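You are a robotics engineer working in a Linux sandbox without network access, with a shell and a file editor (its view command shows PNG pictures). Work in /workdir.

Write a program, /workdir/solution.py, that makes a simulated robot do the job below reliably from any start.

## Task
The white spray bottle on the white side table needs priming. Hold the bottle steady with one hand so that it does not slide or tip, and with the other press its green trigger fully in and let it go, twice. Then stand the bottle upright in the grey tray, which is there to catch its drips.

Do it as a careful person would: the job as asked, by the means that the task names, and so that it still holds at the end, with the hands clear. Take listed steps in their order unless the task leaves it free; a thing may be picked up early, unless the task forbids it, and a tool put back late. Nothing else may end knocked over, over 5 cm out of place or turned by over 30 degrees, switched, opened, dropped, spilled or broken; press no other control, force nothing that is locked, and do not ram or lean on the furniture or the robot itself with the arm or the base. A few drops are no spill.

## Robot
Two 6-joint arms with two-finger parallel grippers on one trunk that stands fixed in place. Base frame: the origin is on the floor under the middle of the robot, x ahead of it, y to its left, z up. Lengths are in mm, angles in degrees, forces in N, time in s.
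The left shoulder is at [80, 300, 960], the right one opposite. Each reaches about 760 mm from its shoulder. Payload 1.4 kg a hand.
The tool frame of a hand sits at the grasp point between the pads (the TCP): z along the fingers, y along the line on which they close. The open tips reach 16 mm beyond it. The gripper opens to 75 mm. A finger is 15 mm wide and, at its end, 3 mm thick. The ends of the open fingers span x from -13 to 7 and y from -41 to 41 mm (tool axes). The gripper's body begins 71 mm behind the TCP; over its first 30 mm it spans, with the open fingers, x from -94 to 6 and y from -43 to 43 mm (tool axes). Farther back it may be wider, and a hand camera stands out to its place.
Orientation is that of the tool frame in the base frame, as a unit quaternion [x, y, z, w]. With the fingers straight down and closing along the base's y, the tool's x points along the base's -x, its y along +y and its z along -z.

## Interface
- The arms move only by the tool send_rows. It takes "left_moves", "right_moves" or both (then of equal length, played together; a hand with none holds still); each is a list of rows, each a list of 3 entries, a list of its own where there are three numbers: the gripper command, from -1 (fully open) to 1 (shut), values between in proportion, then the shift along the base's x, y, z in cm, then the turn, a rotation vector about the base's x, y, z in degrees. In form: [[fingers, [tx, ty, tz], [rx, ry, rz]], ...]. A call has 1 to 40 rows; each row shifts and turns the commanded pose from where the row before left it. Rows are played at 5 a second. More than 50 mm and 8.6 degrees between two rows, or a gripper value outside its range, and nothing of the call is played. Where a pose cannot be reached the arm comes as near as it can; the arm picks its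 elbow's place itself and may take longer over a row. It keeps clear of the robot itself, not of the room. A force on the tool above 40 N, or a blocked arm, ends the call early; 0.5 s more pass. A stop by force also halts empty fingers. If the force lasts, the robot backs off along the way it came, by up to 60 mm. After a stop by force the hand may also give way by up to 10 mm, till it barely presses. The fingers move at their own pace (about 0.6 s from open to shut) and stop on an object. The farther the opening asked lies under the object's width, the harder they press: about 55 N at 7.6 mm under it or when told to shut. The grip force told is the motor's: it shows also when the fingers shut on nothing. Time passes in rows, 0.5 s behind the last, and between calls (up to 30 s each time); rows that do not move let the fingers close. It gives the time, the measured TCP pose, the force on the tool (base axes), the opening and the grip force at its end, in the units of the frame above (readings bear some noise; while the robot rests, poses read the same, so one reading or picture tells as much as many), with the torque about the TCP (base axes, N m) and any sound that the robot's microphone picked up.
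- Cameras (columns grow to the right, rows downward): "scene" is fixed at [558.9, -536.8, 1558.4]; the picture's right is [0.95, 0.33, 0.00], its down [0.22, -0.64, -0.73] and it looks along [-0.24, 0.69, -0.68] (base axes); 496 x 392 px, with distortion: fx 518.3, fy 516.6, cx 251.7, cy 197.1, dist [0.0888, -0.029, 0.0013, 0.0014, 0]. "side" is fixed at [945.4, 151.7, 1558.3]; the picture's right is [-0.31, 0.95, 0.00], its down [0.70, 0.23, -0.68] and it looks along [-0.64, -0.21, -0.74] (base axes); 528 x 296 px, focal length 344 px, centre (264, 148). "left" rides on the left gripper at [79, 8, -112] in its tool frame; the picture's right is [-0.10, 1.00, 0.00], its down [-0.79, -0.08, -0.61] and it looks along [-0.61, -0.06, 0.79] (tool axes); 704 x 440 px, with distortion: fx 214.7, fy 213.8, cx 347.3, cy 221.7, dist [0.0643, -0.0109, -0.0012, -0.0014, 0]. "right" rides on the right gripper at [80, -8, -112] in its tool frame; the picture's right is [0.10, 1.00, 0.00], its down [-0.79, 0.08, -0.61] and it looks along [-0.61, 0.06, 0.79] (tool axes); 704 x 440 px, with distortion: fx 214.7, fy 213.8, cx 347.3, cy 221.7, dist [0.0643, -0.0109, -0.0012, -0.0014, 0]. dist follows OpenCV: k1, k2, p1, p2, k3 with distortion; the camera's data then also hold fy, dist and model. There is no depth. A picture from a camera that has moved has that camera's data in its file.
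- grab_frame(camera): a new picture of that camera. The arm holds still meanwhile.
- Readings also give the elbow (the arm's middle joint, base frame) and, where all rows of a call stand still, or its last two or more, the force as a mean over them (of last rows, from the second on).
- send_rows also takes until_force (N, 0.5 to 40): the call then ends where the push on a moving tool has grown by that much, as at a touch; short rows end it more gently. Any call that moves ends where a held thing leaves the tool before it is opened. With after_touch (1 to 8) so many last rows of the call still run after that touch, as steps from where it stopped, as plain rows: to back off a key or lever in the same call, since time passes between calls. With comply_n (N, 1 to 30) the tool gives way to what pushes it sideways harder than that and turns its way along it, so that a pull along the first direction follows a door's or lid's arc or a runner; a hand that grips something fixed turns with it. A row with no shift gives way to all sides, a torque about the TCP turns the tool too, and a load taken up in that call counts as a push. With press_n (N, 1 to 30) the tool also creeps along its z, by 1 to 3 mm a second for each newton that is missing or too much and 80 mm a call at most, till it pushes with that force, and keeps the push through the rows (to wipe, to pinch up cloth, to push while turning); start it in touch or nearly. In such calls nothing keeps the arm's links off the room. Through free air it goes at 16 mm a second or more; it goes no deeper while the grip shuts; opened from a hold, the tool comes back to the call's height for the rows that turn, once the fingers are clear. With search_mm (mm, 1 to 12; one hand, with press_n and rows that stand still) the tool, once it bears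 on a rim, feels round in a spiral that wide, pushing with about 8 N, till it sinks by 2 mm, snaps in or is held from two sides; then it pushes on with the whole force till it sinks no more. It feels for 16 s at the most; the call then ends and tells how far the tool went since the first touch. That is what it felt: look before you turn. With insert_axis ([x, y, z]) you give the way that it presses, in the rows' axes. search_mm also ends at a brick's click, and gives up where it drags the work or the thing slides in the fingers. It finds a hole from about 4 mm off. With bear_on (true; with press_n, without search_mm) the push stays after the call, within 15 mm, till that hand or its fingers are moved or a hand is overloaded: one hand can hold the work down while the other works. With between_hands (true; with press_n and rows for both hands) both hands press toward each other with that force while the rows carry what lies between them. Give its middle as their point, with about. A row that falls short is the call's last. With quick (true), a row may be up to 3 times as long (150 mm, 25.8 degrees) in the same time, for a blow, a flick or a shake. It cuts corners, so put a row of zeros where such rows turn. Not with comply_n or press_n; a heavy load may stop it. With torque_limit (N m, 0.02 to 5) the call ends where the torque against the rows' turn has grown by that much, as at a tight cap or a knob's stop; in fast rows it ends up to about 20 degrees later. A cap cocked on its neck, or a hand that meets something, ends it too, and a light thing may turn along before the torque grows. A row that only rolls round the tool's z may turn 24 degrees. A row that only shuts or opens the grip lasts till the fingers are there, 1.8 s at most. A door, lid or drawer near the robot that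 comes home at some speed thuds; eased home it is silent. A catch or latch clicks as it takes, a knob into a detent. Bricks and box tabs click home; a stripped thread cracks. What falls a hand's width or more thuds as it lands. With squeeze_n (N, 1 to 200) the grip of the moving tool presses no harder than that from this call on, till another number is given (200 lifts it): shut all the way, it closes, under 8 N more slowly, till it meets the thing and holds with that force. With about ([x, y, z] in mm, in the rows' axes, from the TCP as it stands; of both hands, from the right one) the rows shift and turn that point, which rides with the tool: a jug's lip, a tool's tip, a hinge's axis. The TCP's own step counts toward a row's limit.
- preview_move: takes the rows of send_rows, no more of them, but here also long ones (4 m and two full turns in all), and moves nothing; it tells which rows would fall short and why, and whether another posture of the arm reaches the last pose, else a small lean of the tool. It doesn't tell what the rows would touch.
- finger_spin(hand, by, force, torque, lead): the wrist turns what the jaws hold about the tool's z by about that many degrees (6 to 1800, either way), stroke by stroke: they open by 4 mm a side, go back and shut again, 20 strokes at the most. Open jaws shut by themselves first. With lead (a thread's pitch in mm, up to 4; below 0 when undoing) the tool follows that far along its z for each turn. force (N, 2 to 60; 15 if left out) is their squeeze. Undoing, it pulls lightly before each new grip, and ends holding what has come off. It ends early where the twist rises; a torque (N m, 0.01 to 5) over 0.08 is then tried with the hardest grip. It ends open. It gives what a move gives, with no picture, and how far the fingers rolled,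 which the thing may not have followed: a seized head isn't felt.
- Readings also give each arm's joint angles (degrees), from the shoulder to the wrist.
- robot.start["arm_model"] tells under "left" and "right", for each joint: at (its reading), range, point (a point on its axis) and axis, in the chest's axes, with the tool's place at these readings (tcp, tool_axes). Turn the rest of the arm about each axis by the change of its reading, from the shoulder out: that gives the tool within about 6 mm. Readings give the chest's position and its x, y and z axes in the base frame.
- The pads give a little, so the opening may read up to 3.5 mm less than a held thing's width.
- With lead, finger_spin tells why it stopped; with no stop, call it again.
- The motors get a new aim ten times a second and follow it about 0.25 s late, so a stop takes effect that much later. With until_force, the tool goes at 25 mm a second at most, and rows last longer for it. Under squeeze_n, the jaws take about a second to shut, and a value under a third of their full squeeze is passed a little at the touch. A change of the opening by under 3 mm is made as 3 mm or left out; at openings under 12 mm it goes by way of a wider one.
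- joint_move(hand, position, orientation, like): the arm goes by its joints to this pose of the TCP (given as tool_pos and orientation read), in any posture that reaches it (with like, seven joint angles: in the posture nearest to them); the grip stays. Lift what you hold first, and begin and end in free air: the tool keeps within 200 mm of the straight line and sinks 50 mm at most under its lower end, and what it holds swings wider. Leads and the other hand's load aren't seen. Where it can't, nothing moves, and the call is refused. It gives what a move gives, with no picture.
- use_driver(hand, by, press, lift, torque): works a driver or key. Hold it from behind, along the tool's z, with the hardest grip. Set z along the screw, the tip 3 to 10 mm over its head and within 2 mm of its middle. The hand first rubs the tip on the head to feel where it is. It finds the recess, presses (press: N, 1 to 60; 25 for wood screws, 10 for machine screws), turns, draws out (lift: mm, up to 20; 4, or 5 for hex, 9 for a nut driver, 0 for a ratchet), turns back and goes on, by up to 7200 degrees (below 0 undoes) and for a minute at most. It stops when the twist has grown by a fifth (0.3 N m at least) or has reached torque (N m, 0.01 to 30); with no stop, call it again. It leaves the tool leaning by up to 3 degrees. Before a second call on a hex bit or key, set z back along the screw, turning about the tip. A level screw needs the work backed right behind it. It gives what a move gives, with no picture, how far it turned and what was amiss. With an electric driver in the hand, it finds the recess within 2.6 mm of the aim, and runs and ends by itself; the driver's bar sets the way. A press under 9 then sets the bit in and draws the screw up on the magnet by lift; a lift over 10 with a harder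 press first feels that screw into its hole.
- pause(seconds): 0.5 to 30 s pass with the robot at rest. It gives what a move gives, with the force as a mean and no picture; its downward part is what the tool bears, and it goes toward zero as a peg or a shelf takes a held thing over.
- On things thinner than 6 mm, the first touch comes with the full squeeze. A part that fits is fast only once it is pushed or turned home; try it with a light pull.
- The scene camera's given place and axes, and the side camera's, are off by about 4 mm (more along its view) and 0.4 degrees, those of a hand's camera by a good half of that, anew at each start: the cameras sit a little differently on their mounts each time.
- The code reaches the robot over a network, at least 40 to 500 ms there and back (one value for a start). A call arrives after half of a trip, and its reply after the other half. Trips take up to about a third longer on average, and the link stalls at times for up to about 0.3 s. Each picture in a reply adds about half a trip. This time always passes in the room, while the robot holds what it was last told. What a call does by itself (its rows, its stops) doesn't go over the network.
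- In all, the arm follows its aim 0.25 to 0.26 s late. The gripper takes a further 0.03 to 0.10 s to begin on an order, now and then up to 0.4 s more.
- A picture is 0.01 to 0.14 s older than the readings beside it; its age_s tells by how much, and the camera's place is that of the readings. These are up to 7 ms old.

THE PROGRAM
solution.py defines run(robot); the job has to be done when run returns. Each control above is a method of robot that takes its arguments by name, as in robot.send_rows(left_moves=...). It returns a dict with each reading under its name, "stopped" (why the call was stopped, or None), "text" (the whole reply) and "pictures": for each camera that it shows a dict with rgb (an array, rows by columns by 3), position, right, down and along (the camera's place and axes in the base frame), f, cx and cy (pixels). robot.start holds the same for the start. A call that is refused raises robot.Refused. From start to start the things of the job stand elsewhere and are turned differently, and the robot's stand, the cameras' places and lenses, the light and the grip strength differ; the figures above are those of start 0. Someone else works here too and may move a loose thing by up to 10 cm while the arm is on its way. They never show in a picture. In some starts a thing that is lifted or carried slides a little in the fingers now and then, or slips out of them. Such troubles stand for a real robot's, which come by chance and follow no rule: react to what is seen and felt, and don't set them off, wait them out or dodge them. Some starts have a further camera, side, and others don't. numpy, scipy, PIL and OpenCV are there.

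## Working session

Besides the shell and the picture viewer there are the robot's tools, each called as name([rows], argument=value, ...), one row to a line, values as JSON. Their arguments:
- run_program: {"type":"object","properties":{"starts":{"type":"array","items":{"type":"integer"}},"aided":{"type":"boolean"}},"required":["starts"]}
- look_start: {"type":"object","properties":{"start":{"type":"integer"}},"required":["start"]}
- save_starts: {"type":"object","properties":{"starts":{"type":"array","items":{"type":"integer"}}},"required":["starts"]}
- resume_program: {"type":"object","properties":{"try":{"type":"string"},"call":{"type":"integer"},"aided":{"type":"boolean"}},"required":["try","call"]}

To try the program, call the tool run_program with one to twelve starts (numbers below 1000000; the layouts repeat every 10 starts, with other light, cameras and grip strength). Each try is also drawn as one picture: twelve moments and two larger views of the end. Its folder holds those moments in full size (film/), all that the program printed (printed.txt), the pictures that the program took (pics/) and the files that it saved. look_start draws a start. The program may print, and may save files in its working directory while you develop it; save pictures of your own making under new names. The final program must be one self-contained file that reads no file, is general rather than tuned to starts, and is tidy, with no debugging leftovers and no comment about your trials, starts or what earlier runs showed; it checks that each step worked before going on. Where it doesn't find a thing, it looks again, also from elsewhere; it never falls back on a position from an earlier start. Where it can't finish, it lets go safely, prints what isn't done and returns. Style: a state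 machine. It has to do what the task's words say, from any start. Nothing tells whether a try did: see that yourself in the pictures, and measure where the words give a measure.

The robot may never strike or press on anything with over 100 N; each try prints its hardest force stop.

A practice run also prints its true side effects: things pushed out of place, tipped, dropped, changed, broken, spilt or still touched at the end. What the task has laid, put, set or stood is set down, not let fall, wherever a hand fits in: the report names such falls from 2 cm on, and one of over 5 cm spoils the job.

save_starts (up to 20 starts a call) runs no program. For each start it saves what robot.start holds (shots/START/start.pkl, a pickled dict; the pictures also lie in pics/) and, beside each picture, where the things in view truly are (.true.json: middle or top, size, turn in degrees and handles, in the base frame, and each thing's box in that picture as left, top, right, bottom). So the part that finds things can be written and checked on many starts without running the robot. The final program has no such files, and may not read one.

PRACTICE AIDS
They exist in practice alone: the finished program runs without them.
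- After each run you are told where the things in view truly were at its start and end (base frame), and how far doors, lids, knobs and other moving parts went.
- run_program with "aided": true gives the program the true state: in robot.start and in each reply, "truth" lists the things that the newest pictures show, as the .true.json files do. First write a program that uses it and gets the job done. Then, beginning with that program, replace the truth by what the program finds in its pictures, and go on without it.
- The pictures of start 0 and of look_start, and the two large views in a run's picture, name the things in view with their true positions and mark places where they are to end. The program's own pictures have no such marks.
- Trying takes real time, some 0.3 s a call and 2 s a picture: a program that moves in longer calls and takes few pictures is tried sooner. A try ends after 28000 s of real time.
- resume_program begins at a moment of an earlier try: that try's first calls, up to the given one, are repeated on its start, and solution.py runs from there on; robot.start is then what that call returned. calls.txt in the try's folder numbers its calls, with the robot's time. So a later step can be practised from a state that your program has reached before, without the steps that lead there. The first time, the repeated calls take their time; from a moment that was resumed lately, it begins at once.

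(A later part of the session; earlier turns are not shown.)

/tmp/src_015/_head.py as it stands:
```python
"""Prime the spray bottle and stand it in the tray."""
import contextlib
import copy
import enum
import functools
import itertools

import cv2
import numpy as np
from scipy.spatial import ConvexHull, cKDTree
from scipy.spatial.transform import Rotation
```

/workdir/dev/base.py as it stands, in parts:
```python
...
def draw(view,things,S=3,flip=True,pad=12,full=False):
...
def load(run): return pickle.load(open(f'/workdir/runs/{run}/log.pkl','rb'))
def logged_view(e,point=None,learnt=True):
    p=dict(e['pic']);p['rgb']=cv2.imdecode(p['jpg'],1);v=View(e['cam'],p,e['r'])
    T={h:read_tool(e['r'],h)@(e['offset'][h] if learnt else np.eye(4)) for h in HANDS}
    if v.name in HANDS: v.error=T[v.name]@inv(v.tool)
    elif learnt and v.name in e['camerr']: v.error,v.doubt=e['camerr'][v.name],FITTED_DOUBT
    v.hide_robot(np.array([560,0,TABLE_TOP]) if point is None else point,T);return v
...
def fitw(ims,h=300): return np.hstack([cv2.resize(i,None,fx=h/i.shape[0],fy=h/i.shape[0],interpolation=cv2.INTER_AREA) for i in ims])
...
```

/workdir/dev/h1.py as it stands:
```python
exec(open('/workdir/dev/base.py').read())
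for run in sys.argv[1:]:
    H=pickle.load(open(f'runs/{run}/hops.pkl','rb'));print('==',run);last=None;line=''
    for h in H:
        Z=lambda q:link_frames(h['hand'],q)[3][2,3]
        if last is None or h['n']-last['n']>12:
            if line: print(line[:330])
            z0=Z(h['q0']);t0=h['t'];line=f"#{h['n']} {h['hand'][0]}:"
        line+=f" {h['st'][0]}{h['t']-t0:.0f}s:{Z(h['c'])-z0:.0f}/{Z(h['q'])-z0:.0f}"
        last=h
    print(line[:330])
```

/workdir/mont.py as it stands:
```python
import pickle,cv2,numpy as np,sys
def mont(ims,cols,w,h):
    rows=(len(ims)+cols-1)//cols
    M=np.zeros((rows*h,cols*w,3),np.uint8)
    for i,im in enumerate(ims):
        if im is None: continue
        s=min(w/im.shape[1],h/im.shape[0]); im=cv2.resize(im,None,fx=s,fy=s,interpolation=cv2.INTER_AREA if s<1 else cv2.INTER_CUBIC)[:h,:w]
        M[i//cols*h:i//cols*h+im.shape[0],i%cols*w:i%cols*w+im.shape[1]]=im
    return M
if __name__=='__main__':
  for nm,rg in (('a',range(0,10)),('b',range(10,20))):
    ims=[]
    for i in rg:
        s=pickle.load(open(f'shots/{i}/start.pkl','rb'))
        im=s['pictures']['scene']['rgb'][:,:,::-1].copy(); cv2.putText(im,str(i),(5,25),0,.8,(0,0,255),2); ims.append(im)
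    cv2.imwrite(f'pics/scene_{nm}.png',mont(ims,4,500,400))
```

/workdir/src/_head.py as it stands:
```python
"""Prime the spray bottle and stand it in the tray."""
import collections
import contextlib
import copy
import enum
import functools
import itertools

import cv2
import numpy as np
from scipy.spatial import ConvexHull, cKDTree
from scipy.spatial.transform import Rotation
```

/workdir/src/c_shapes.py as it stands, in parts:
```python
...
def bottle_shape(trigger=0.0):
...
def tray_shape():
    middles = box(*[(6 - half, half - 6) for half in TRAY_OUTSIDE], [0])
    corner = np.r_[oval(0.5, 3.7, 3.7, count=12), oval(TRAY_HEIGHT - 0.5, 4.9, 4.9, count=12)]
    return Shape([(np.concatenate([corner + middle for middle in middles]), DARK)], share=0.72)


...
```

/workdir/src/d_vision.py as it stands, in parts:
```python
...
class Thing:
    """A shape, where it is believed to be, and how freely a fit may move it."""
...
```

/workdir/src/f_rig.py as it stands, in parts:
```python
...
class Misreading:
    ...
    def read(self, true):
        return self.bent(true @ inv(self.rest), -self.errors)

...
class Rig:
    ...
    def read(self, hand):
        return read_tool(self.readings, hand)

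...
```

```bash
cd /workdir && sed -i "s#:{Z(h\['c'\])-z0:.0f}/{Z(h\['q'\])-z0:.0f}\"#:{Z(h['q'])-z0:.0f}/{h['w']}\"#; s/line\[:330\]/line[:200]/g" dev/h1.py && python dev/h1.py 025_start34 025_start35 025_start36 025_start37 025_start39 025_start33; sed -n '/#208 plan/,$p' runs/025_start36/detail.txt | grep -v "close\|sight" | sed -E 's/w[0-9.]+ f[0-9.]+//' | tr -s ' ' | cut -c1-175 | tail -42
```

```text
== 025_start34
#71 l: l0s:0/32.2 l1s:2/32.2 l2s:3/32.2 l3s:4/32.2 l4s:85/33.3
#103 l: l0s:2/32.5 l1s:2/32.5 l2s:4/32.5 l3s:5/32.5 l4s:7/32.5 l6s:109/0.0
#136 l: l0s:1/32.2 l1s:3/32.2 l2s:4/32.2 l3s:4/32.2 l4s:6/32.2 l6s:20/32.2 c10s:67/33.3
#174 l: l0s:1/32.2 l1s:3/32.2 l2s:3/32.2 l3s:4/32.2 l4s:6/32.2 l6s:17/32.2 c10s:27/32.2 c12s:17/32.2 c14s:26/32.2 c16s:20/31.9 c17s:48/31.9 c18s:46/31.9 c20s:44/31.9 c24s:40/31.9 c26s:44/31.9 c28s:41/
== 025_start35
#77 r: l0s:1/32.6 l1s:1/32.6 l2s:1/32.6 l3s:8/32.6 l4s:29/32.6 l4s:88/33.8
#106 r: l0s:0/32.6 l1s:0/32.6 l2s:2/32.6 l3s:4/32.6 l4s:16/32.6 c7s:33/32.6 c8s:36/32.6 c9s:35/32.6 c12s:31/32.6 c14s:116/0.0
#150 r: l0s:0/32.5 l1s:1/32.5 l2s:2/32.5 l3s:8/32.5 l4s:29/32.5 l4s:40/32.5 c8s:35/32.5 c10s:40/32.4 c13s:43/32.4 c15s:42/32.2 c16s:40/32.2 c17s:43/32.2 c19s:40/32.2 t22s:41/32.2 t23s:43/32.2 t24s:44/
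== 025_start36
#72 r: l0s:1/32.7 l1s:1/32.7 l2s:2/32.7 l2s:3/32.7 l3s:7/32.7 l4s:96/33.3
#100 r: l0s:1/32.7 l1s:1/32.7 l2s:1/32.7 l2s:3/32.7 l3s:30/33.3
#128 r: l0s:0/32.7 l1s:1/32.7 l2s:2/32.7 l3s:2/32.7 l4s:56/33.3
#155 r: l0s:1/32.7 l1s:1/32.7 l2s:2/32.7 l2s:3/32.7 l3s:8/32.7 l4s:21/32.7 l5s:14/32.7 l6s:22/32.7 c10s:16/32.7 c11s:21/32.7 c12s:22/32.7 c13s:22/32.7 c15s:20/32.7 c16s:19/32.7 c17s:23/32.7 c18s:21/32
#224 l: l0s:1/32.7 l1s:2/32.7 l2s:3/32.7 l3s:3/32.7 l3s:5/32.7 l4s:20/32.7 l5s:20/32.7 l6s:20/32.7 c10s:20/32.7 c12s:22/32.7 c13s:22/32.7 c14s:21/32.7 c15s:22/32.7 c20s:27/32.7 c21s:25/32.7 c22s:24/32
== 025_start37
#28 l: l0s:1/31.9 l1s:1/31.9 l2s:1/31.9 l4s:41/23.9 l11s:42/23.9 l12s:42/23.9 l12s:41/23.9
#130 l: l0s:1/31.9 l1s:1/31.9 l2s:1/31.9 l3s:8/31.9 l4s:15/31.9 l4s:19/31.9 c11s:15/31.9 c12s:17/31.9 c14s:17/31.9 c15s:17/31.9 c16s:40/31.9 c20s:44/31.9 c22s:41/31.9 c26s:39/31.5 c27s:39/31.5 c28s:41
== 025_start39
#78 r: l0s:1/32.6 l1s:1/32.6 l2s:3/32.6 l3s:4/32.6 l4s:11/33.1 l11s:80/20.3 l12s:79/20.3 l12s:79/20.3
#121 r: l0s:1/32.6 l1s:1/32.6 l2s:2/32.6 l3s:3/32.6 l4s:5/32.6 l4s:20/32.6 l5s:16/32.6 l6s:17/32.6 c10s:17/32.6 c11s:17/32.6 c13s:20/32.6 c14s:19/32.6 c15s:22/32.6 c17s:20/32.6 c18s:21/32.6 c22s:46/32
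== 025_start33
#86 r: l0s:-0/32.4 l1s:2/32.4 l2s:2/32.4 l2s:3/32.4 l3s:6/32.4 l4s:19/32.4 c7s:18/32.4 c8s:18/32.4 c10s:20/32.4 c11s:20/32.4 c12s:19/32.4 c13s:20/32.4 c14s:19/32.4 c16s:20/32.4 c17s:18/32.4 l20s:13/32
#152 l: l0s:2/32.8 l1s:3/32.8 l2s:3/32.8 l2s:5/32.8 l3s:14/32.8 l4s:17/32.8 c8s:30/32.8 c9s:19/32.8 c10s:34/32.8 c11s:51/32.8 c12s:48/32.8 c15s:48/32.8
#187 l: c0s:-3/32.8 c1s:1/32.8 c6s:2/32.8 c7s:-3/32.8 c8s:-2/32.8 c10s:-1/32.8 c11s:-3/32.8 c12s:-2/32.8 c13s:-3/32.8 t17s:-0/32.8 l20s:-3/32.8 l21s:-13/32.8 l22s:-12/32.8 l22s:-14/32.8 l23s:-22/32.8 
#273 434s carry B [643.5 -5.5 858.9] 142 t0.6 | true [646.8 -13.5 859. ] 140 t2 | l [-4.1 0.4 0.1] [ 0.1 0.1 -0.2] 
#276 434s watch tray [667.5 133.7] 92 F[-8.6, 2.1, -12.2] B [643.2 -7.3 858.6] 142 t0.4 | true [646.8 -13.5 859. ] 140 t2 | l [-4.5 0.3 0.7] [ 0.3 0.2 -0.2] 
#276 434s take_aim B [643.2 -7.3 858.6] 142 t0.4 | true [646.8 -13.5 859. ] 140 t2 | l [-4.5 0.3 0.7] [ 0.3 0.2 -0.2] 
#277 438s bring [656.1 6.2 861. ] B [658.7 8.1 862.2] 138 t0.5 | true [661.7 4.4 864. ] 136 t1 | l [-4.5 0.3 0.7] [ 0.3 0.2 -0.2] 
#279 439s bring [664.8 21.7 861. ] B [661.8 21.4 857.8] 133 t0.7 | true [667.5 17.3 860. ] 131 t2 | l [-4.5 0.3 0.7] [ 0.3 0.2 -0.2] 
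#281 440s bring [670.7 38.3 861. ] B [672.5 39. 860.7] 129 t0.3 | true [675.4 35.2 862. ] 127 t1 | l [-4.5 0.3 0.7] [ 0.3 0.2 -0.2] 
#283 441s bring [674.1 55.6 861. ] B [673. 57. 859.8] 125 t0.2 | true [677.3 52.1 861. ] 123 t2 | l [-4.5 0.3 0.7] [ 0.3 0.2 -0.2] 
#285 442s bring [675.4 73.4 861. ] B [675.6 74.3 862.8] 121 t0.1 | true [679.1 70. 865. ] 119 t2 | l [-4.5 0.3 0.7] [ 0.3 0.2 -0.2] 
#287 444s bring [674.8 91.2 861. ] B [674.3 88.7 860.6] 117 t0.1 | true [678. 84.9 863. ] 116 t1 | l [-4.5 0.3 0.7] [ 0.3 0.2 -0.2] 
#289 445s bring [672.7 108.9 861. ] B [672.8 110.1 862.2] 114 t0.2 | true [677.9 106.9 865. ] 113 t2 | l [-4.5 0.3 0.7] [ 0.3 0.2 -0.2] 
#291 446s bring [669.4 126.2 861. ] B [661.5 127.4 846.6] 111 t2.1 | true [670.8 122.8 848. ] 110 t3 | l [-4.5 0.3 0.7] [ 0.3 0.2 -0.2] 
CARRY: the left arm doesn't reach that far
#296 449s watch tray [322.2 422.6] -2 F[-0.4, 0.0, -7.3] B [657.6 135.5 861.5] 110 t4.6 | true [671.8 122.8 848. ] 110 t3 | l [-0.8 1.6 -4.8] [ 0.3 -0.1 -0.7] 
#296 449s recover B [657.6 135.5 861.5] 110 t4.6 | true [671.8 122.8 848. ] 110 t3 | l [-0.8 1.6 -4.8] [ 0.3 -0.1 -0.7] 
#300 458s bring [671.3 123.9 838. ] B [671.2 123.1 839.3] 110 t0.3 | true [672.7 116.8 825. ] 109 t3 | l [-0.8 1.6 -4.8] [ 0.3 -0.1 -0.7] 
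#300 458s lift B [671.2 123.1 839.3] 110 t0.3 | true [672.7 116.8 825. ] 109 t3 | l [-0.8 1.6 -4.8] [ 0.3 -0.1 -0.7] 
#303 458s watch tray [326.4 449.1] 173 F[19.1, -1.2, -6.0] B [665.5 127.6 839.1] 109 t1.5 | true [672.7 116.8 825. ] 109 t3 | l [-0.5 1.5 -4.8] [ 0.6 0.1 -0.5] 
#303 458s take_aim B [665.5 127.6 839.1] 109 t1.5 | true [672.7 116.8 825. ] 109 t3 | l [-0.5 1.5 -4.8] [ 0.6 0.1 -0.5] 
#307 467s bring [657.6 135.5 832. ] B [659.6 134. 836.9] 110 t0.7 | true [661.7 126.8 826. ] 109 t5 | l [-0.5 1.5 -4.8] [ 0.6 0.1 -0.5] 
#310 469s bring [657.6 135.5 817. ] B [663.2 128.7 835.2] 109 t2.2 | true [659.7 123.8 825. ] 108 t4 | l [-0.5 1.5 -4.8] [ 0.6 0.1 -0.5] 
#315 471s watch tray [325.3 443.8] 173 F[4.7, 0.8, -0.3] B [659. 134.4 838.6] 108 t2.0 | true [658.7 122.8 825. ] 108 t4 | l [-0.3 1.4 -4. ] [ 0.7 -1.9 -0.4] 
LOWER: the bottle doesn't stand flat
#319 477s watch tray [325.8 425. ] -2 F[0.0, -0.4, -0.4] B [661.9 132.1 839.6] 108 t2.3 | true [658.7 122.8 825. ] 108 t4 | l [ 0.2 1.4 -4.7] [ 0.8 -1.8 -0.4] 
#319 477s recover B [661.9 132.1 839.6] 108 t2.3 | true [658.7 122.8 825. ] 108 t4 | l [ 0.2 1.4 -4.7] [ 0.8 -1.8 -0.4] 
#325 488s bring [653.2 129. 838. ] B [655.1 127.3 841.6] 108 t0.6 | true [654.7 121.8 825. ] 108 t4 | l [ 0.2 1.4 -4.7] [ 0.8 -1.8 -0.4] 
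#325 488s lift B [655.1 127.3 841.6] 108 t0.6 | true [654.7 121.8 825. ] 108 t4 | l [ 0.2 1.4 -4.7] [ 0.8 -1.8 -0.4] 
#328 488s watch tray [325.5 442.3] 174 F[9.2, -0.4, -3.0] B [648.2 126.3 840.7] 107 t0.9 | true [654.7 121.8 825. ] 108 t4 | l [-0.7 3.6 -5. ] [-0.3 -2.2 0.7] 
#330 494s bring [661.9 132.1 838. ] B [661.1 131.6 839.9] 108 t0.2 | true [666.7 124.8 825. ] 109 t4 | l [-0.7 3.6 -5. ] [-0.3 -2.2 0.7] 
#330 494s take_aim B [661.1 131.6 839.9] 108 t0.2 | true [666.7 124.8 825. ] 109 t4 | l [-0.7 3.6 -5. ] [-0.3 -2.2 0.7] 
#333 494s watch tray [314.5 436.7] -6 F[-17.6, -0.9, -7.6] B [660.8 131. 837.8] 105 t3.9 | true [666.7 124.8 825. ] 109 t4 | l [-4.9 6.9 8.2] [-3.6 1.8 -0.5] 
#335 501s bring [661.9 132.1 838. ] B [661.1 131.9 836.3] 108 t0.2 | true [673.9 120.9 823. ] 113 t1 | l [-4.9 6.9 8.2] [-3.6 1.8 -0.5] 
#335 501s take_aim B [661.1 131.9 836.3] 108 t0.2 | true [673.9 120.9 823. ] 113 t1 | l [-4.9 6.9 8.2] [-3.6 1.8 -0.5] 
#338 501s watch tray [317.4 442.3] -5 F[-6.8, 0.9, -5.4] B [662.5 141.3 841.2] 113 t4.2 | true [673.9 120.9 823. ] 113 t1 | l [0.4 3.4 3.3] [ 1.7 -2.2 -0.1] 
#338 501s take_aim B [662.5 141.3 841.2] 113 t4.2 | true [673.9 120.9 823. ] 113 t1 | l [0.4 3.4 3.3] [ 1.7 -2.2 -0.1] 
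#343 509s bring [661.9 132.1 832. ] B [668.3 131.5 841.3] 108 t1.7 | true [668.7 120.8 824. ] 107 t2 | l [0.4 3.4 3.3] [ 1.7 -2.2 -0.1] 
#347 512s bring [661.9 132.1 817. ] B [671.1 126.6 837.5] 108 t2.9 | true [666.6 118.8 824. ] 106 t2 | l [0.4 3.4 3.3] [ 1.7 -2.2 -0.1] 
#353 515s watch tray [665.1 126.1] 93 F[-7.4, 0.0, -1.2] B [670.1 121.4 822.7] 106 t2.3 | true [666.6 117.8 824. ] 106 t2 | l [-16.2 2.2 -3. ] [ 0.1 -2.5 0.4] 
#353 515s lower B [670.1 121.4 822.7] 106 t2.3 | true [666.6 117.8 824. ] 106 t2 | l [-16.2 2.2 -3. ] [ 0.1 -2.5 0.4] 
#358 535s withdraw B [670.1 121.4 822.7] 106 t2.3 | true [671.6 117.8 823. ] 106 t0
#361 535s survey B [669.8 121.6 820. ] 106 t0.0 | true [671.6 117.8 823. ] 106 t0
Done: the bottle is primed and stands in the tray.
cpu 150 pictures 142 setbacks 5
```

```bash
cd /workdir && cat > dev/t9.py <<'E'
"""t9.py run n : the pictures of a watch with believed bottle and tray (after the watch)"""
exec(open('/workdir/dev/base.py').read())
L=load(sys.argv[1]);n=int(sys.argv[2]);k=int(sys.argv[3]);G=[e for e in L if e['n']>=n][:k+1];nxt=G.pop();ims=[]
for e in G:
    v=logged_view(e,e['B'][:3,3]);things=[Thing(bottle_shape(),nxt['B']),Thing(tray_shape(),nxt['tray']),Thing(tray_shape(),e['tray'])]
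    ims.append(draw(v,things,S=1,full=True))
cv2.imwrite('pics/t9.png',fitw(ims,400))
E
python dev/t9.py 025_start36 294 3
```

```text
(no output)
```

View /workdir/pics/t9.png

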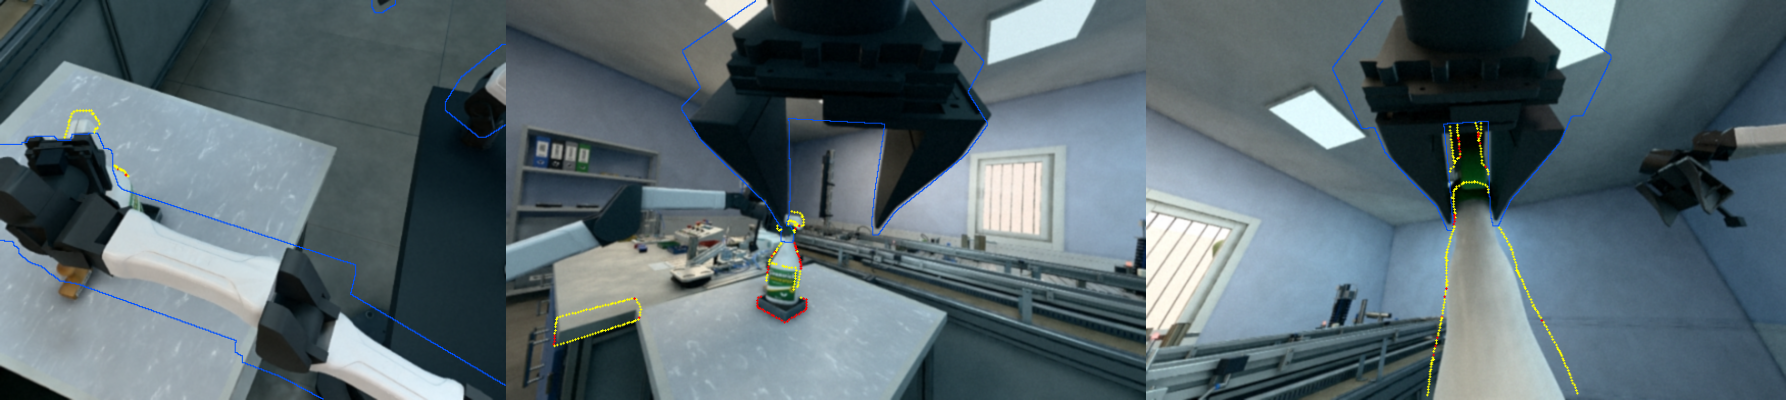

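```bash
cd /workdir; ls; ls dev src; wc -l src/*; cat dev/mk.sh; cat src/_head.py src/e_find.py
```

```text
dev
k0.py
m2.py
mont.py
pics
runs
shots
solution.py
src
start0
summ.py
dev:
base.py
c1.py
cam.py
e1.py
e2.py
e3.py
e4.py
e5.py
e6.py
e7.py
e8.py
e9.py
ed.py
exp_common.py
f1.py
f2.py
f3.py
f4.py
fingerfit.py
fingerfit2.py
g1.py
g2.py
g3.py
g4.py
h1.py
h2.py
h3.py
kin.py
mk.sh
mkx.sh
mv.py
o1.py
o2.py
p1.py
p2.py
p3.py
probe.py
q1.py
q2.py
q3.py
q4.py
q5.py
q6.py
q7.py
q8.py
r1.py
resume.py
s1.py
s1.sh
s2.py
s3.py
shape.json
shapefit.py
t1.py
t2.py
t3.py
t4.py
t5.py
t6.py
t7.py
t8.py
t9.py
v1.py
v2.py
v3.py
v4.py
v5.py
x1.py
x2.py
x20.py

src:
_head.py
a_geom.py
b_arm.py
c_shapes.py
d_vision.py
e_find.py
f_rig.py
g_plan.py
h_job.py
   13 src/_head.py
   74 src/a_geom.py
   71 src/b_arm.py
  139 src/c_shapes.py
  248 src/d_vision.py
  211 src/e_find.py
  207 src/f_rig.py
  212 src/g_plan.py
  418 src/h_job.py
 1593 total
#!/bin/bash
# usage: dev/mk.sh [verbose level] ; without argument: the final program
cd /workdir; python - "$@" <<'PY'
import glob,sys
parts=[open(f).read().strip('\n') for f in ['src/_head.py']+sorted(glob.glob('src/[a-z]_*.py'))]
s=parts[0]+'\n\n'+'\n\n\n'.join(parts[1:])+'\n'
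if len(sys.argv)>1: s+=f'\nVERBOSE={sys.argv[1]}\nNO_SIDE={len(sys.argv)>2}\n'+open('dev/probe.py').read()
open('solution.py','w').write(s)
PY
python -c "import solution" && wc -l solution.py
"""Prime the spray bottle and stand it in the tray."""
import collections
import contextlib
import copy
import enum
import functools
import itertools

import cv2
import numpy as np
from scipy.spatial import ConvexHull, cKDTree
from scipy.spatial.transform import Rotation

# ---------------------------------------------------------------- finding things

COLLAR = np.array([0.0, 0.0, 225.0])
TABLE_X, TABLE_Y = np.arange(230.0, 900, 8), np.arange(-520.0, 520, 8)


def steps_to(limit, step):
    return step * np.arange(-round(limit / step), round(limit / step) + 1)


def align(view, thing, spread, thorough=True):
    """Move a camera by about spread mm at most, so that the thing's outline suits its picture.

    Returns the evidence for the thing."""
    anchor = apply(thing.T, COLLAR * (thing.shape is not tray_shape()))
    distance = norm(anchor - view.T[:3, 3])
    gap = max(1.5, 3 * view.focal[0] / distance)
    outline = Outline(view, thing, spacing=1.5 * gap)
    first = outline.only(outline.kind != WHITE)
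    if len(first) < 6:
        return 0.0
    if thorough and np.sum(first.local[:, 2] > 190) > 20:
        first = outline.only(outline.local[:, 2] > 190)
    every = len(first) // 70 + 1
    along = (anchor - view.T[:3, 3]) / distance
    across = np.cross(along, UP) / norm(np.cross(along, UP))
    sideways = steps_to(spread, 1.3 * gap * distance / view.focal[0])
    shifts = box(sideways, sideways, steps_to(0.7 * spread * thorough, 0.08 * distance))
    motions = np.tile(np.eye(4), (len(shifts), 1, 1))
    motions[:, :3, 3] = shifts @ [across, np.cross(along, across), along]
    scores = every * first.only(slice(0, None, every)).score(motions, gap)
    scores *= np.exp(-0.15 * (norm(shifts, axis=1) / spread) ** 2)
    if thorough:
        turns = np.array([twist(np.r_[0, 0, 0, turn], anchor) for turn in
                          box(steps_to(9, 1.5), steps_to(6, 2), [0]) @ [np.cross(UP, across), across, UP]])
        motions = (motions[np.argsort(scores)[-8:], None] @ turns).reshape(-1, 4, 4)
        every = len(outline) // 200 + 1
        scores = every * outline.only(slice(0, None, every)).score(motions, gap)
    view.error = inv(motions[np.argmax(scores)]) @ view.error
    return scores.max()


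def table_grid(height):
    return box(TABLE_X, TABLE_Y, [TABLE_TOP + height]).reshape(len(TABLE_X), len(TABLE_Y), 3)


def colour_votes(view, mask, heights):
    """For each place on the table: how near the mask is to where these heights above it show."""
    nearest = cv2.distanceTransform((~mask).astype(np.uint8), cv2.DIST_L2, 3)
    votes = 1.0
    for points in map(table_grid, heights):
        uv, distance = view.project(points), norm(points - view.T[:3, 3], axis=-1)
        miss = sample(nearest, uv) * distance / view.focal[0] / (8 + np.radians(view.doubt[3]) * distance)
        votes = votes * np.where(view.shows(uv), 0.05 + 1 / (1 + miss ** 2), 0.25)
    return votes


def bottle_votes(view):
    return colour_votes(view, view.green > 0.5, (COLLAR[2] - 5, 60))


def stamp_votes(view):
    red, green, blue = np.moveaxis(view.image, -1, 0)
    return colour_votes(view, (red - blue > 0.13 * (red + blue) + 6) & (red > green), (15, 60))


def tray_votes(view):
    """For each place on the table: how much darker it is than the white top on most sides of it."""
    uv = view.project(table_grid(TRAY_HEIGHT / 2))
    seen = view.shows(uv).astype(np.float32)
    light = sample(view.light, uv) * seen
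    light = np.clip(light / (np.percentile(light, 90) + 1), 0, 1)
    share = cv2.blur(seen, (11, 11))
    middle = cv2.blur(light, (11, 11)) / np.maximum(share, 0.1)
    padded = np.pad(np.where(seen, light, 0.7), 13)
    ring = np.round(oval(0, 12.5, 12.5, count=16)[:, :2]).astype(int)
    around = np.sort([np.roll(padded, step, (0, 1))[13:-13, 13:-13] for step in ring], 0)[3]
    return np.clip(around - middle, 0, 0.3) * share ** 2


def best_places(votes, count):
    """The peaks of a vote over the table, the highest first."""
    votes = cv2.GaussianBlur(votes, (0, 0), 1)
    places = []
    for _ in range(count):
        i, j = np.unravel_index(np.argmax(votes), votes.shape)
        places.append(np.array([TABLE_X[i], TABLE_Y[j], TABLE_TOP]))
        votes[np.hypot(TABLE_X[:, None] - TABLE_X[i], TABLE_Y - TABLE_Y[j]) < 70] = 0
    return places


def agreement(view, thing):
    """How many points of the outline the picture confirms, and how many there are."""
    outline = Outline(view, thing)
    if len(outline) < 4:
        return np.zeros(2)
    offset, weight = outline.find(2.5)
    worth = np.where(outline.kind == WHITE, 0.25, 1.0)
    return np.array([worth @ ((abs(offset) < 1.3) & (weight > 0.2)), worth.sum()])


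def merit(counts, shape):
    return counts[0] - 0.75 * shape.share * counts[1]


def convincing(counts, shape):
    return counts[0] >= max(10, shape.share * counts[1])


def names(views):
    return [view.name for view in views]


def updated(views, fitted, doubt=None):
    """Copies of the views, with the camera errors of those that have been fitted."""
    views = [copy.copy(view) for view in views]
    for view, source in itertools.product(views, fitted):
        if view.name == source.name:
            view.error, view.doubt = source.error, view.doubt if doubt is None else doubt
    return views


def lock_on(view, thing, spreads):
    """A copy of the view, its camera moved to where the picture suits the thing best."""
    trials = []
    for spread in spreads:
        trial, pinned = copy.copy(view), Thing(thing.shape, thing.T, PINNED)
        if spread:
            align(trial, pinned, spread)
        trial.doubt = np.maximum(view.doubt, [spread] * 3 + [spread / 12] * 3)
        fit([trial], [pinned], (6, 4, 3, 2.5), [thing.T, view.error])
        trial.doubt = view.doubt
        trials.append((agreement(trial, thing), trial))
    return max(trials, key=lambda trial: merit(trial[0], thing.shape))


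def locate(views, thing, spreads):
    """Correct a thing's pose by the views that show it near there. Returns those views."""
    locks = [(view, *lock_on(view, thing, spreads)) for view in views]
    locks = [(view, locked) for view, counts, locked in locks if convincing(counts, thing.shape)]
    kept = [locked for _, locked in locks]
    if kept:
        fit(kept, [thing], (5, 4, 3, 2.5, 2.5), [thing.T] + [view.error for view, _ in locks])
    return kept


def likeliest(views, guesses, spreads):
    """Of these guesses at a thing, the one that the views bear out best, and the views that show it."""
    def support(thing, kept):
        return sum(merit(agreement(view, thing), thing.shape) for view in kept)

    return max([(thing, locate(views, thing, spreads)) for thing in guesses], key=lambda found: support(*found))


def search(views, shape, places, yaws):
    """Seek a standing thing near these places. Returns it and the views that show it, or None."""
    best, found = 0.0, None
    for place in places:
        scores = np.array([sum(align(copy.copy(view), Thing(shape, pose(rz(yaw), place)), 48, False)
                               for view in views) for yaw in yaws])
        peaks = np.flatnonzero((scores >= np.roll(scores, 1)) & (scores >= np.roll(scores, -1)))
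        for k in sorted(peaks, key=lambda k: -scores[k])[:3]:
            thing = Thing(shape, pose(rz(yaws[k]), place))
            if not locate(views, thing, [48]):
                continue
            kept = locate(views, thing, [0, 32])
            unconfirmed = [view for view in views if view.name not in names(kept)]
            counts = sum(agreement(view, thing) for view in kept + unconfirmed)
            if kept and counts[0] > 35 and merit(counts, shape) > best:
                best, found = merit(counts, shape), (thing, kept)
        if found and len(found[1]) > len(views) / 2 and best > 50:
            break
    return found


def find_bottle(views):
    places = best_places(sum(map(bottle_votes, views)), 4)
    return search(views, bottle_shape(), places, np.arange(0, 360, 20))


def find_tray(views, expected, bottle):
    """Seek the tray where it is expected, then all over the table and under the bottle."""
    if expected:
        tray = Thing(tray_shape(), expected.T)
        kept = locate(views, tray, [0, 32])
        if len(kept) >= 2 and convincing(sum(agreement(view, tray) for view in kept), tray.shape):
            return tray, kept
    places = best_places(sum(map(tray_votes, views)), 4) + [np.r_[bottle.T[:2, 3], TABLE_TOP]]
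    return search(views, tray_shape(), places, np.arange(0, 180, 12))


def find_stamp(views):
    votes = sum(map(stamp_votes, views))
    return best_places(votes, 1)[0] if votes.max() > 0.45 * len(views) else None


def trigger_angle(view, bottle):
    """How far the picture shows the trigger pressed, or None where it doesn't show it well."""
    angles = np.arange(0, TRIGGER_TRAVEL + 1, 2.0)
    scores = []
    for angle in angles:
        outline = Outline(view, Thing(bottle_shape(angle), bottle.T), spacing=1.5)
        trigger = outline.only((outline.local[:, 0] > 20) & (abs(outline.local[:, 2] - 215) < 20))
        scores.append(trigger.evidence(trigger.uv[None], 1.5).sum() / max(len(trigger), 25) if len(trigger) else 0)
    return angles[np.argmax(scores)] if max(scores) > 0.3 else None


def between_fingers(view):
    """The brightness down the strip of a hand's picture that lies between its fingers."""
    u, v = view.tcp_pixel
    return np.log(view.light[v - 50:v + 50, u - 8:u + 8].mean(1) + 10)
```

```bash
cd /workdir; cat src/h_job.py
```

```text
# ---------------------------------------------------------------- the job

State = enum.Enum("State", "RAISE SURVEY PLAN HOLD REACH_TRIGGER PRESS LET_GO PICK LIFT CARRY AIM LOWER "
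                           "WITHDRAW RECOVER GIVE_UP END")
PRESSES = 2
PINCH_OPENING = 38.0  # narrower than the pressed trigger and the neck, yet too wide to slip off its tip
PINCH_SHIFT = np.array([-5.0, 0.0, 0.0])  # how the middle between the fingers moves as the trigger goes in
PRESSED_WIDTH = 55.0
NECK_WIDTHS = (25.0, 37.0)
MOST_SETBACKS, MOST_PICKS, MOST_STEPS = 20, 16, 400


class Job:
    """The state machine: each state is a method that returns the next state or raises a Setback."""

    def __init__(self, robot):
        self.rig = Rig(robot)
        self.bottle = self.tray = self.stamp = None
        self.presses = self.picks = self.aims = self.setbacks = 0
        self.placed = False
        self.grasps = {}      # of the hands that are at the bottle, in the order they came
        self.failures = collections.Counter()  # of each hand with each grasp
        self.attempt = None   # the hand and grasp being tried
        self.plan = None      # what the next states carry out
        self.carrier = None   # the hand that has taken the bottle up
        self.in_hand = None   # the bottle's pose in that hand
        self.grip_picture = None  # what that hand's camera showed between the fingers
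        self.origin = None    # where it stood before
        self.goal = None      # where it is to be set down

    def run(self):
        steps = {State.RAISE: self.raise_hands, State.SURVEY: self.survey, State.PLAN: self.make_plan,
                 State.HOLD: self.hold, State.REACH_TRIGGER: self.reach_trigger, State.PRESS: self.press,
                 State.LET_GO: self.let_go, State.PICK: self.pick, State.LIFT: self.lift,
                 State.CARRY: self.carry, State.AIM: self.take_aim, State.LOWER: self.lower,
                 State.WITHDRAW: self.withdraw, State.RECOVER: self.recover, State.GIVE_UP: self.give_up}
        state, count = State.RAISE, 0
        while state is not State.END:
            count += 1
            if count > MOST_STEPS or self.setbacks > MOST_SETBACKS:
                state = State.GIVE_UP
            try:
                state = steps[state]()
            except (Setback, self.rig.robot.Refused) as setback:
                print(f"{state.name}: {setback}")
                self.setbacks += 1
                self.failures[self.attempt] += 1
                state = State.RECOVER
        undone = [f"the trigger was pressed {self.presses} of {PRESSES} times"] * (self.presses < PRESSES) \
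            + ["the bottle isn't seen standing in the tray"] * (not self.placed)
        print("Not done: " + "; ".join(undone) if undone else "Done: the bottle is primed and stands in the tray.")

    # ---- looking

    def find_things(self, views):
        """Find the standing bottle, the tray and the stamp in these views."""
        found = find_bottle(views)
        if not found:
            return False
        self.bottle, kept = found
        self.rig.learn(kept)
        views = [view.behind(self.bottle) for view in updated(views, kept)]
        self.stamp = find_stamp(views)
        found = find_tray(views, self.tray, self.bottle)
        if found:
            self.tray = found[0]
        return bool(found)

    def sight(self, hand):
        """Find the standing bottle anew, and where a hand is in relation to it."""
        bottle = Thing(bottle_shape(), self.bottle.T)
        kept = locate(self.rig.look([hand, *self.rig.fixed_cameras], apply(bottle.T, COLLAR)), bottle, [0, 40])
        if hand not in names(kept) or not within(bottle.T, self.bottle.T, 20, 8):
            raise Setback(f"the {hand} hand doesn't see the bottle where it stood")
        self.rig.learn(kept)
        self.bottle = bottle

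    def close_up(self, hand):
        """Correct a hand's place before the bottle; if its picture is unclear, make sure that the bottle still stands there."""
        rig, collar = self.rig, apply(self.bottle.T, COLLAR)
        view, = rig.look([hand], collar)
        view.doubt = SIGHTED_HAND_DOUBT
        kept = locate([view], Thing(bottle_shape(), self.bottle.T, PINNED), [0, 24])
        if kept and within(kept[0].error @ view.tool, rig.tool(hand), 25, 9):
            return rig.learn(kept)
        bottle = Thing(bottle_shape(), self.bottle.T)
        if not (locate(rig.look([*rig.fixed_cameras, other(hand)], collar), bottle, [0, 20])
                and within(bottle.T, self.bottle.T, 8, 6)):
            raise Setback(f"the bottle has shifted before the {hand} hand")

    def seen_trigger(self, hand):
        view, = self.rig.look([hand], apply(self.bottle.T, COLLAR))
        return trigger_angle(lock_on(view, self.bottle, [0, 20])[1], self.bottle)

    def has_slid(self):
        """Whether the bottle shows elsewhere between the fingers than when it was last watched."""
        view, = self.rig.look([self.carrier], self.carried()[:3, 3])
        likeness = cv2.matchTemplate(between_fingers(view), self.grip_picture[12:-12], cv2.TM_CCOEFF_NORMED)
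        return abs(np.argmax(likeness) - 12) > 2 or likeness.max() < 0.8

    def watch(self, may_have_dropped=False):
        """Find the carried bottle and the tray in the same pictures. Returns whether both are seen."""
        rig, hand = self.rig, self.carrier
        views = rig.look([*rig.fixed_cameras, other(hand), hand], self.carried()[:3, 3])
        self.grip_picture = between_fingers(views[-1])
        poses = [self.carried()] + [upright(self.carried(), height) for height in (0, TRAY_HEIGHT)] * may_have_dropped
        guesses = [Thing(bottle_shape(), B, LOOSE) for B in poses]
        found = find_tray([view.behind(*guesses) for view in views[:-1]], self.tray, guesses[0])
        tray, tray_views = found or (self.tray, [])
        bottle, bottle_views = likeliest(updated(views, tray_views, FITTED_DOUBT), guesses, [0, 30])
        if not set(names(bottle_views)) - {hand}:
            return False
        views = [view for view in views if view.name in names(tray_views + bottle_views)]
        things = [bottle] + [tray] * bool(tray_views)
        fitted = updated(views, tray_views + bottle_views)
        fit(fitted, things, (3, 2.5, 2.5), [thing.T for thing in things] + [view.error for view in views])
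        rig.learn(fitted)
        self.bottle, self.tray, self.in_hand = bottle, tray, inv(rig.tool(hand)) @ bottle.T
        return bool(tray_views)

    # ---- choosing ways

    def surroundings(self, *skins):
        if self.tray:
            skins += (apply(self.tray.T, self.tray.shape.skin),)
        if self.stamp is not None:
            skins += (STAMP_SKIN + self.stamp,)
        return Obstacles(*skins)

    def free(self, poses):
        """Those of the poses in which the bottle stands well clear of the other things."""
        things = self.surroundings().tree
        return [B for B in poses if things.query(apply(B, BOTTLE_BASE))[0].min() > 15]

    def free_stops(self, start):
        """Poses in which the bottle can stand on the table, at start or on the way to the tray."""
        here, there = start[:3, 3], self.tray.T[:3, 3]
        return self.free([pose(rz(yaw_of(start) + turn), (*(here + share * (there - here))[:2], TABLE_TOP))
                          for share in (0, 0.3, 0.6) for turn in range(0, 360, 15)])

    def free_carry(self, hand, in_hand, start, goal, around):
        """The bottle's poses on a free way from above start to above goal, or None."""
        path = carry_path(hand, in_hand, start, goal, self.tray.T)
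        if path and around.clearance(np.concatenate([apply(B, BOTTLE_BASE) for B in path])) > 10 \
                and around.admit(hand, goal @ inv(in_hand), 60) \
                and all(around.of_arm(hand, B @ inv(in_hand), 30) > 15 for B in path[::2]):
            return path
        return None

    def priming_plan(self):
        B = self.bottle.T
        for _, holder, hold, pinch in priming_ways(B, self.failures, self.surroundings()):
            arm = arm_skin(holder, joints_for(holder, B @ hold.T), hold.width)
            if self.surroundings(arm).admit(other(holder), B @ pinch.T, pinch.opening):
                return holder, hold, pinch
        return None

    def priming_places(self):
        """Poses in which the hands get at the bottle in many good ways, and what each costs."""
        around, start = self.surroundings(), self.bottle.T
        places = [B for B in self.free_stops(start) if not within(B, start, 20, 10)]
        worths = np.array([sum(way[0] for way in priming_ways(B, self.failures, around)[:15]) for B in places])
        return places, 80 / (worths + 0.1) + [norm(B[:3, 3] - start[:3, 3]) / 300 for B in places]

    def carrying_plan(self, goals, costs):
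        B, around = self.bottle.T, self.surroundings()
        for hand, grasp, goal in first_moves(B, self.free_stops(B), goals, costs, self.failures):
            if around.admit(hand, B @ grasp.T, grasp.opening) and self.free_carry(hand, inv(grasp.T), B, goal, around):
                return hand, grasp, goal
        raise Setback("no way to carry the bottle is within reach")

    def way_to(self, goal):
        around = self.surroundings(self.rig.skin(other(self.carrier)))
        return self.free_carry(self.carrier, self.in_hand, self.carried(), goal, around)

    # ---- moving

    def travel(self, hand, T):
        """Take an empty hand to T through free air."""
        rig = self.rig
        if not within(rig.tool(hand), T, 40, 12):
            skins = [apply(self.bottle.T, self.bottle.shape.skin)] if self.bottle else []
            path = route(hand, rig.tool(hand), T, rig.opening[hand], self.surroundings(rig.skin(other(hand)), *skins))
            if path is None:
                raise Setback(f"the {hand} hand has no free way")
            rig.follow(hand, path)

    def approach(self, hand, grasp):
        """Bring an open hand in to a grasp, looking again at each stage."""
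        rig, self.attempt = self.rig, (hand, grasp)
        rig.opening[hand] = grasp.opening
        self.travel(hand, standoff(hand, self.bottle.T @ grasp.T)[0])
        self.sight(hand)
        self.grasps[hand] = grasp
        for back, mm in ((75, 15), (40, 8), (0, 6)):
            rig.settle(hand, backed(self.bottle.T @ grasp.T, back), mm)
            self.close_up(hand)
        rig.settle(hand, self.bottle.T @ grasp.T, 5)

    def post_watcher(self, hand):
        """Bring the free hand's camera to where it sees the goal, out of the carrying arm's way."""
        rig, watcher = self.rig, other(hand)
        path = carry_path(hand, self.in_hand, self.bottle.T, self.goal, self.tray.T) or [self.bottle.T]
        poses = path[::3] + [self.goal]
        tools = [B @ inv(self.in_hand) for B in poses]
        postures = [joints_for(hand, T) for T in tools + [standoff(hand, tools[-1])[0]]]
        arms = [arm_skin(hand, q, 60) for q in postures if q is not None]
        swept = self.surroundings(*arms, *[apply(B, self.bottle.shape.skin[::7]) for B in poses])
        options = vantages(watcher, self.goal[:3, 3], cKDTree(np.concatenate(arms[-2:])), rig.fixed_cameras["scene"])
        for T in options + [lookout[watcher] for lookout in LOOKOUTS]:
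            if swept.of_arm(watcher, T, FULL_OPENING) > 55:
                return self.travel(watcher, T)
        raise Setback("the free hand has no place out of the way")

    def carried(self):
        return self.rig.tool(self.carrier) @ self.in_hand

    def convey(self, path):
        """Lead the carried bottle from where it is along these poses."""
        tools = [B @ inv(self.in_hand) for B in [self.carried()] + path]
        self.rig.convey(self.carrier, tools, apply(self.in_hand, BOTTLE_MASS_CENTRE))

    def bring(self, B, mm, tries=3):
        """Bring the carried bottle straight to B, making up for what the soft arm falls short by."""
        for _ in range(tries):
            if not within(self.carried(), B, 2.5, 1.5):
                self.convey(between(self.carried(), B, mm)[1:])

    def check_hold(self):
        holder, hold, _ = self.plan
        if abs(self.rig.width(holder) - hold.width) > 7 or not self.rig.holds(holder):
            raise Setback("the bottle isn't held")

    # ---- the states

    def raise_hands(self):
        for hand in HANDS:
            self.rig.line(hand, pose(aim(0, 42), (380, self.rig.tool(hand)[1, 3], 1160)), 30)
        return State.SURVEY

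    def survey(self):
        for lookout in LOOKOUTS:
            for hand in HANDS:
                self.rig.opening[hand] = FULL_OPENING
                self.travel(hand, lookout[hand])
            if self.find_things(self.rig.look([*self.rig.fixed_cameras, *HANDS], np.array([560, 0, TABLE_TOP]))):
                return State.PLAN
        raise Setback("the standing bottle or the tray isn't found")

    def make_plan(self):
        self.placed = in_tray(self.bottle.T, self.tray.T)
        if self.presses < PRESSES:
            self.plan = self.priming_plan()
            if self.plan:
                return State.HOLD
            goals, costs = self.priming_places()
        elif self.placed:
            return State.END
        else:
            goals, costs = tray_poses(self.tray.T)
        if not goals or self.picks >= MOST_PICKS:
            return State.GIVE_UP
        self.plan = self.carrying_plan(goals, costs)
        return State.PICK

    def hold(self):
        holder, hold, _ = self.plan
        self.approach(holder, hold)
        self.rig.grip(holder, 0)
        self.check_hold()
        return State.REACH_TRIGGER

    def reach_trigger(self):
        holder, _, pinch = self.plan
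        self.approach(other(holder), pinch)
        return State.PRESS

    def press(self):
        rig, hand = self.rig, other(self.plan[0])
        self.check_hold()
        rig.grip(hand, PINCH_OPENING, self.bottle.T[:3, :3] @ PINCH_SHIFT)
        angle = self.seen_trigger(hand)
        felt = rig.holds(hand) and rig.width(hand) < PRESSED_WIDTH
        if not (felt if angle is None else angle >= TRIGGER_TRAVEL - (6 if felt else 0)):
            raise Setback("the trigger didn't go fully in")
        self.presses += 1
        return State.LET_GO

    def let_go(self):
        hand = other(self.plan[0])
        self.rig.grip(hand, FULL_OPENING, self.bottle.T[:3, :3] @ -PINCH_SHIFT)
        for _ in range(2):
            self.rig.settle(hand, self.bottle.T @ self.plan[2].T, 5)
            self.close_up(hand)
            if (self.seen_trigger(hand) or 0) <= 2:
                return State.PRESS if self.presses < PRESSES else State.WITHDRAW
        raise Setback("the trigger didn't come back")

    def pick(self):
        rig = self.rig
        hand, grasp, self.goal = self.plan
        self.picks, self.aims = self.picks + 1, 0
        self.approach(hand, grasp)
        rig.grip(hand, 0)
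        if not (rig.holds(hand) and NECK_WIDTHS[0] < rig.width(hand) < NECK_WIDTHS[1]):
            raise Setback("the fingers didn't close on the neck")
        self.origin, self.in_hand = self.bottle.T, inv(rig.tool(hand)) @ self.bottle.T
        self.post_watcher(hand)
        self.carrier, self.attempt = hand, None
        return State.LIFT

    def lift(self):
        above = borne(self.carried(), self.tray.T)
        self.rig.bear(self.carrier, apply(self.in_hand, BOTTLE_MASS_CENTRE))
        self.bring(above, 14)
        return State.AIM

    def take_aim(self):
        """Look at the carried bottle and the tray, and choose between carrying on and setting down."""
        tray = self.tray.T
        for_tray = in_tray(self.goal, tray)
        if not (self.watch() or self.watch(may_have_dropped=True)) and for_tray:
            raise Setback("the carried bottle or the tray isn't seen")
        if for_tray:
            half_turns = round(wrap(yaw_of(tray) - yaw_of(self.tray.T)) / 180)
            self.goal = self.tray.T @ pose(rz(180 * half_turns)) @ inv(tray) @ self.goal
        elif self.surroundings().tree.query(apply(self.goal, BOTTLE_BASE))[0].min() < 8:
            raise Setback("the place to set the bottle down isn't free")
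        above = borne(self.goal, self.tray.T)
        if not within(self.carried(), above, 25, 12):
            self.aims = 0
            return State.CARRY
        self.aims += 1
        if within(self.carried(), above, *((4, 2.5) if for_tray else (12, 4))):
            return State.LOWER
        if self.aims > 3:
            if tilt_of(self.carried()) < 5 and (not for_tray or base_margin(self.carried(), self.tray.T) > 4):
                return State.LOWER
            raise Setback("the bottle doesn't come to rest over its place")
        self.bring(above, 10)
        return State.AIM

    def carry(self):
        """Go on toward the goal; look again on having risen before the tray, or where the bottle slides."""
        path = self.way_to(self.goal)
        if path is None:
            raise Setback("the way to set the bottle down isn't free")
        if self.carried()[2, 3] < path[0][2, 3] - 7:
            self.bring(path[0], 12, tries=2)
        for before, B in zip(path, path[1:]):
            rising = B[2, 3] > before[2, 3]
            self.bring(B, 30, tries=3 if rising or B is path[-1] else 1)
            if rising or self.has_slid():
                break
        return State.AIM

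    def lower(self):
        for height, tries in ((27, 3), (12, 2), (-3, 1)):
            if self.carried()[2, 3] > self.goal[2, 3] + height:
                self.bring(shifted(self.goal, height * UP), 7, tries)
        self.rig.bear(self.carrier, None)
        self.watch()
        if self.carried()[2, 3] - self.goal[2, 3] > 9 or tilt_of(self.carried()) > 7:
            raise Setback("the bottle doesn't stand flat")
        self.carrier = None
        return State.WITHDRAW

    def withdraw(self):
        rig = self.rig
        for hand in reversed(list(self.grasps)):
            rig.grip(hand, self.grasps[hand].opening)
            T = rig.tool(hand)
            rig.line(hand, backed(T, 40), 8)
            rig.line(hand, backed(T, 75), 12)
            del self.grasps[hand]
            rig.line(hand, standoff(hand, T)[0], 20)
            self.travel(hand, LOOKOUTS[0][hand])
        return State.SURVEY

    def recover(self):
        """With the bottle in the hand, set it down at the nearest place; else clear the hands and look again."""
        rig, hand = self.rig, self.carrier
        rig.pause()
        if not (hand and rig.holds(hand)):
            self.carrier = None
            rig.command.clear()
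            return State.WITHDRAW
        places = self.free_stops(self.origin)
        if rig.has_slipped(hand):
            rig.gripped[hand] = rig.width(hand)
            self.in_hand = inv(rig.tool(hand)) @ upright(self.carried(), 0)
            places.append(self.goal)
        self.watch(may_have_dropped=True)
        B = self.carried()
        below = pose(rz(yaw_of(B)), (*B[:2, 3], TABLE_TOP))
        if B[2, 3] < TABLE_TOP + 10 and tilt_of(B) < 12:
            self.goal = below
            return State.LOWER
        places = sorted(places + self.free([below]), key=lambda place: norm(departure(place, B, B[:3, 3])))
        self.goal = next(filter(self.way_to, places), None)
        return State.GIVE_UP if self.goal is None else State.LIFT

    def give_up(self):
        """Set down what is carried where it stood before, and take the hands away."""
        rig, hand = self.rig, self.carrier
        with contextlib.suppress(Setback, rig.robot.Refused):
            if hand and rig.holds(hand):
                rig.bear(hand, apply(self.in_hand, BOTTLE_MASS_CENTRE))
                for B in (upright(self.carried(), OVER_RIM), upright(self.origin, OVER_RIM), self.origin):
                    self.bring(B, 12)
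                rig.bear(hand, None)
        with contextlib.suppress(Setback, rig.robot.Refused):
            self.withdraw()
        return State.END


def run(robot):
    Job(robot).run()
```

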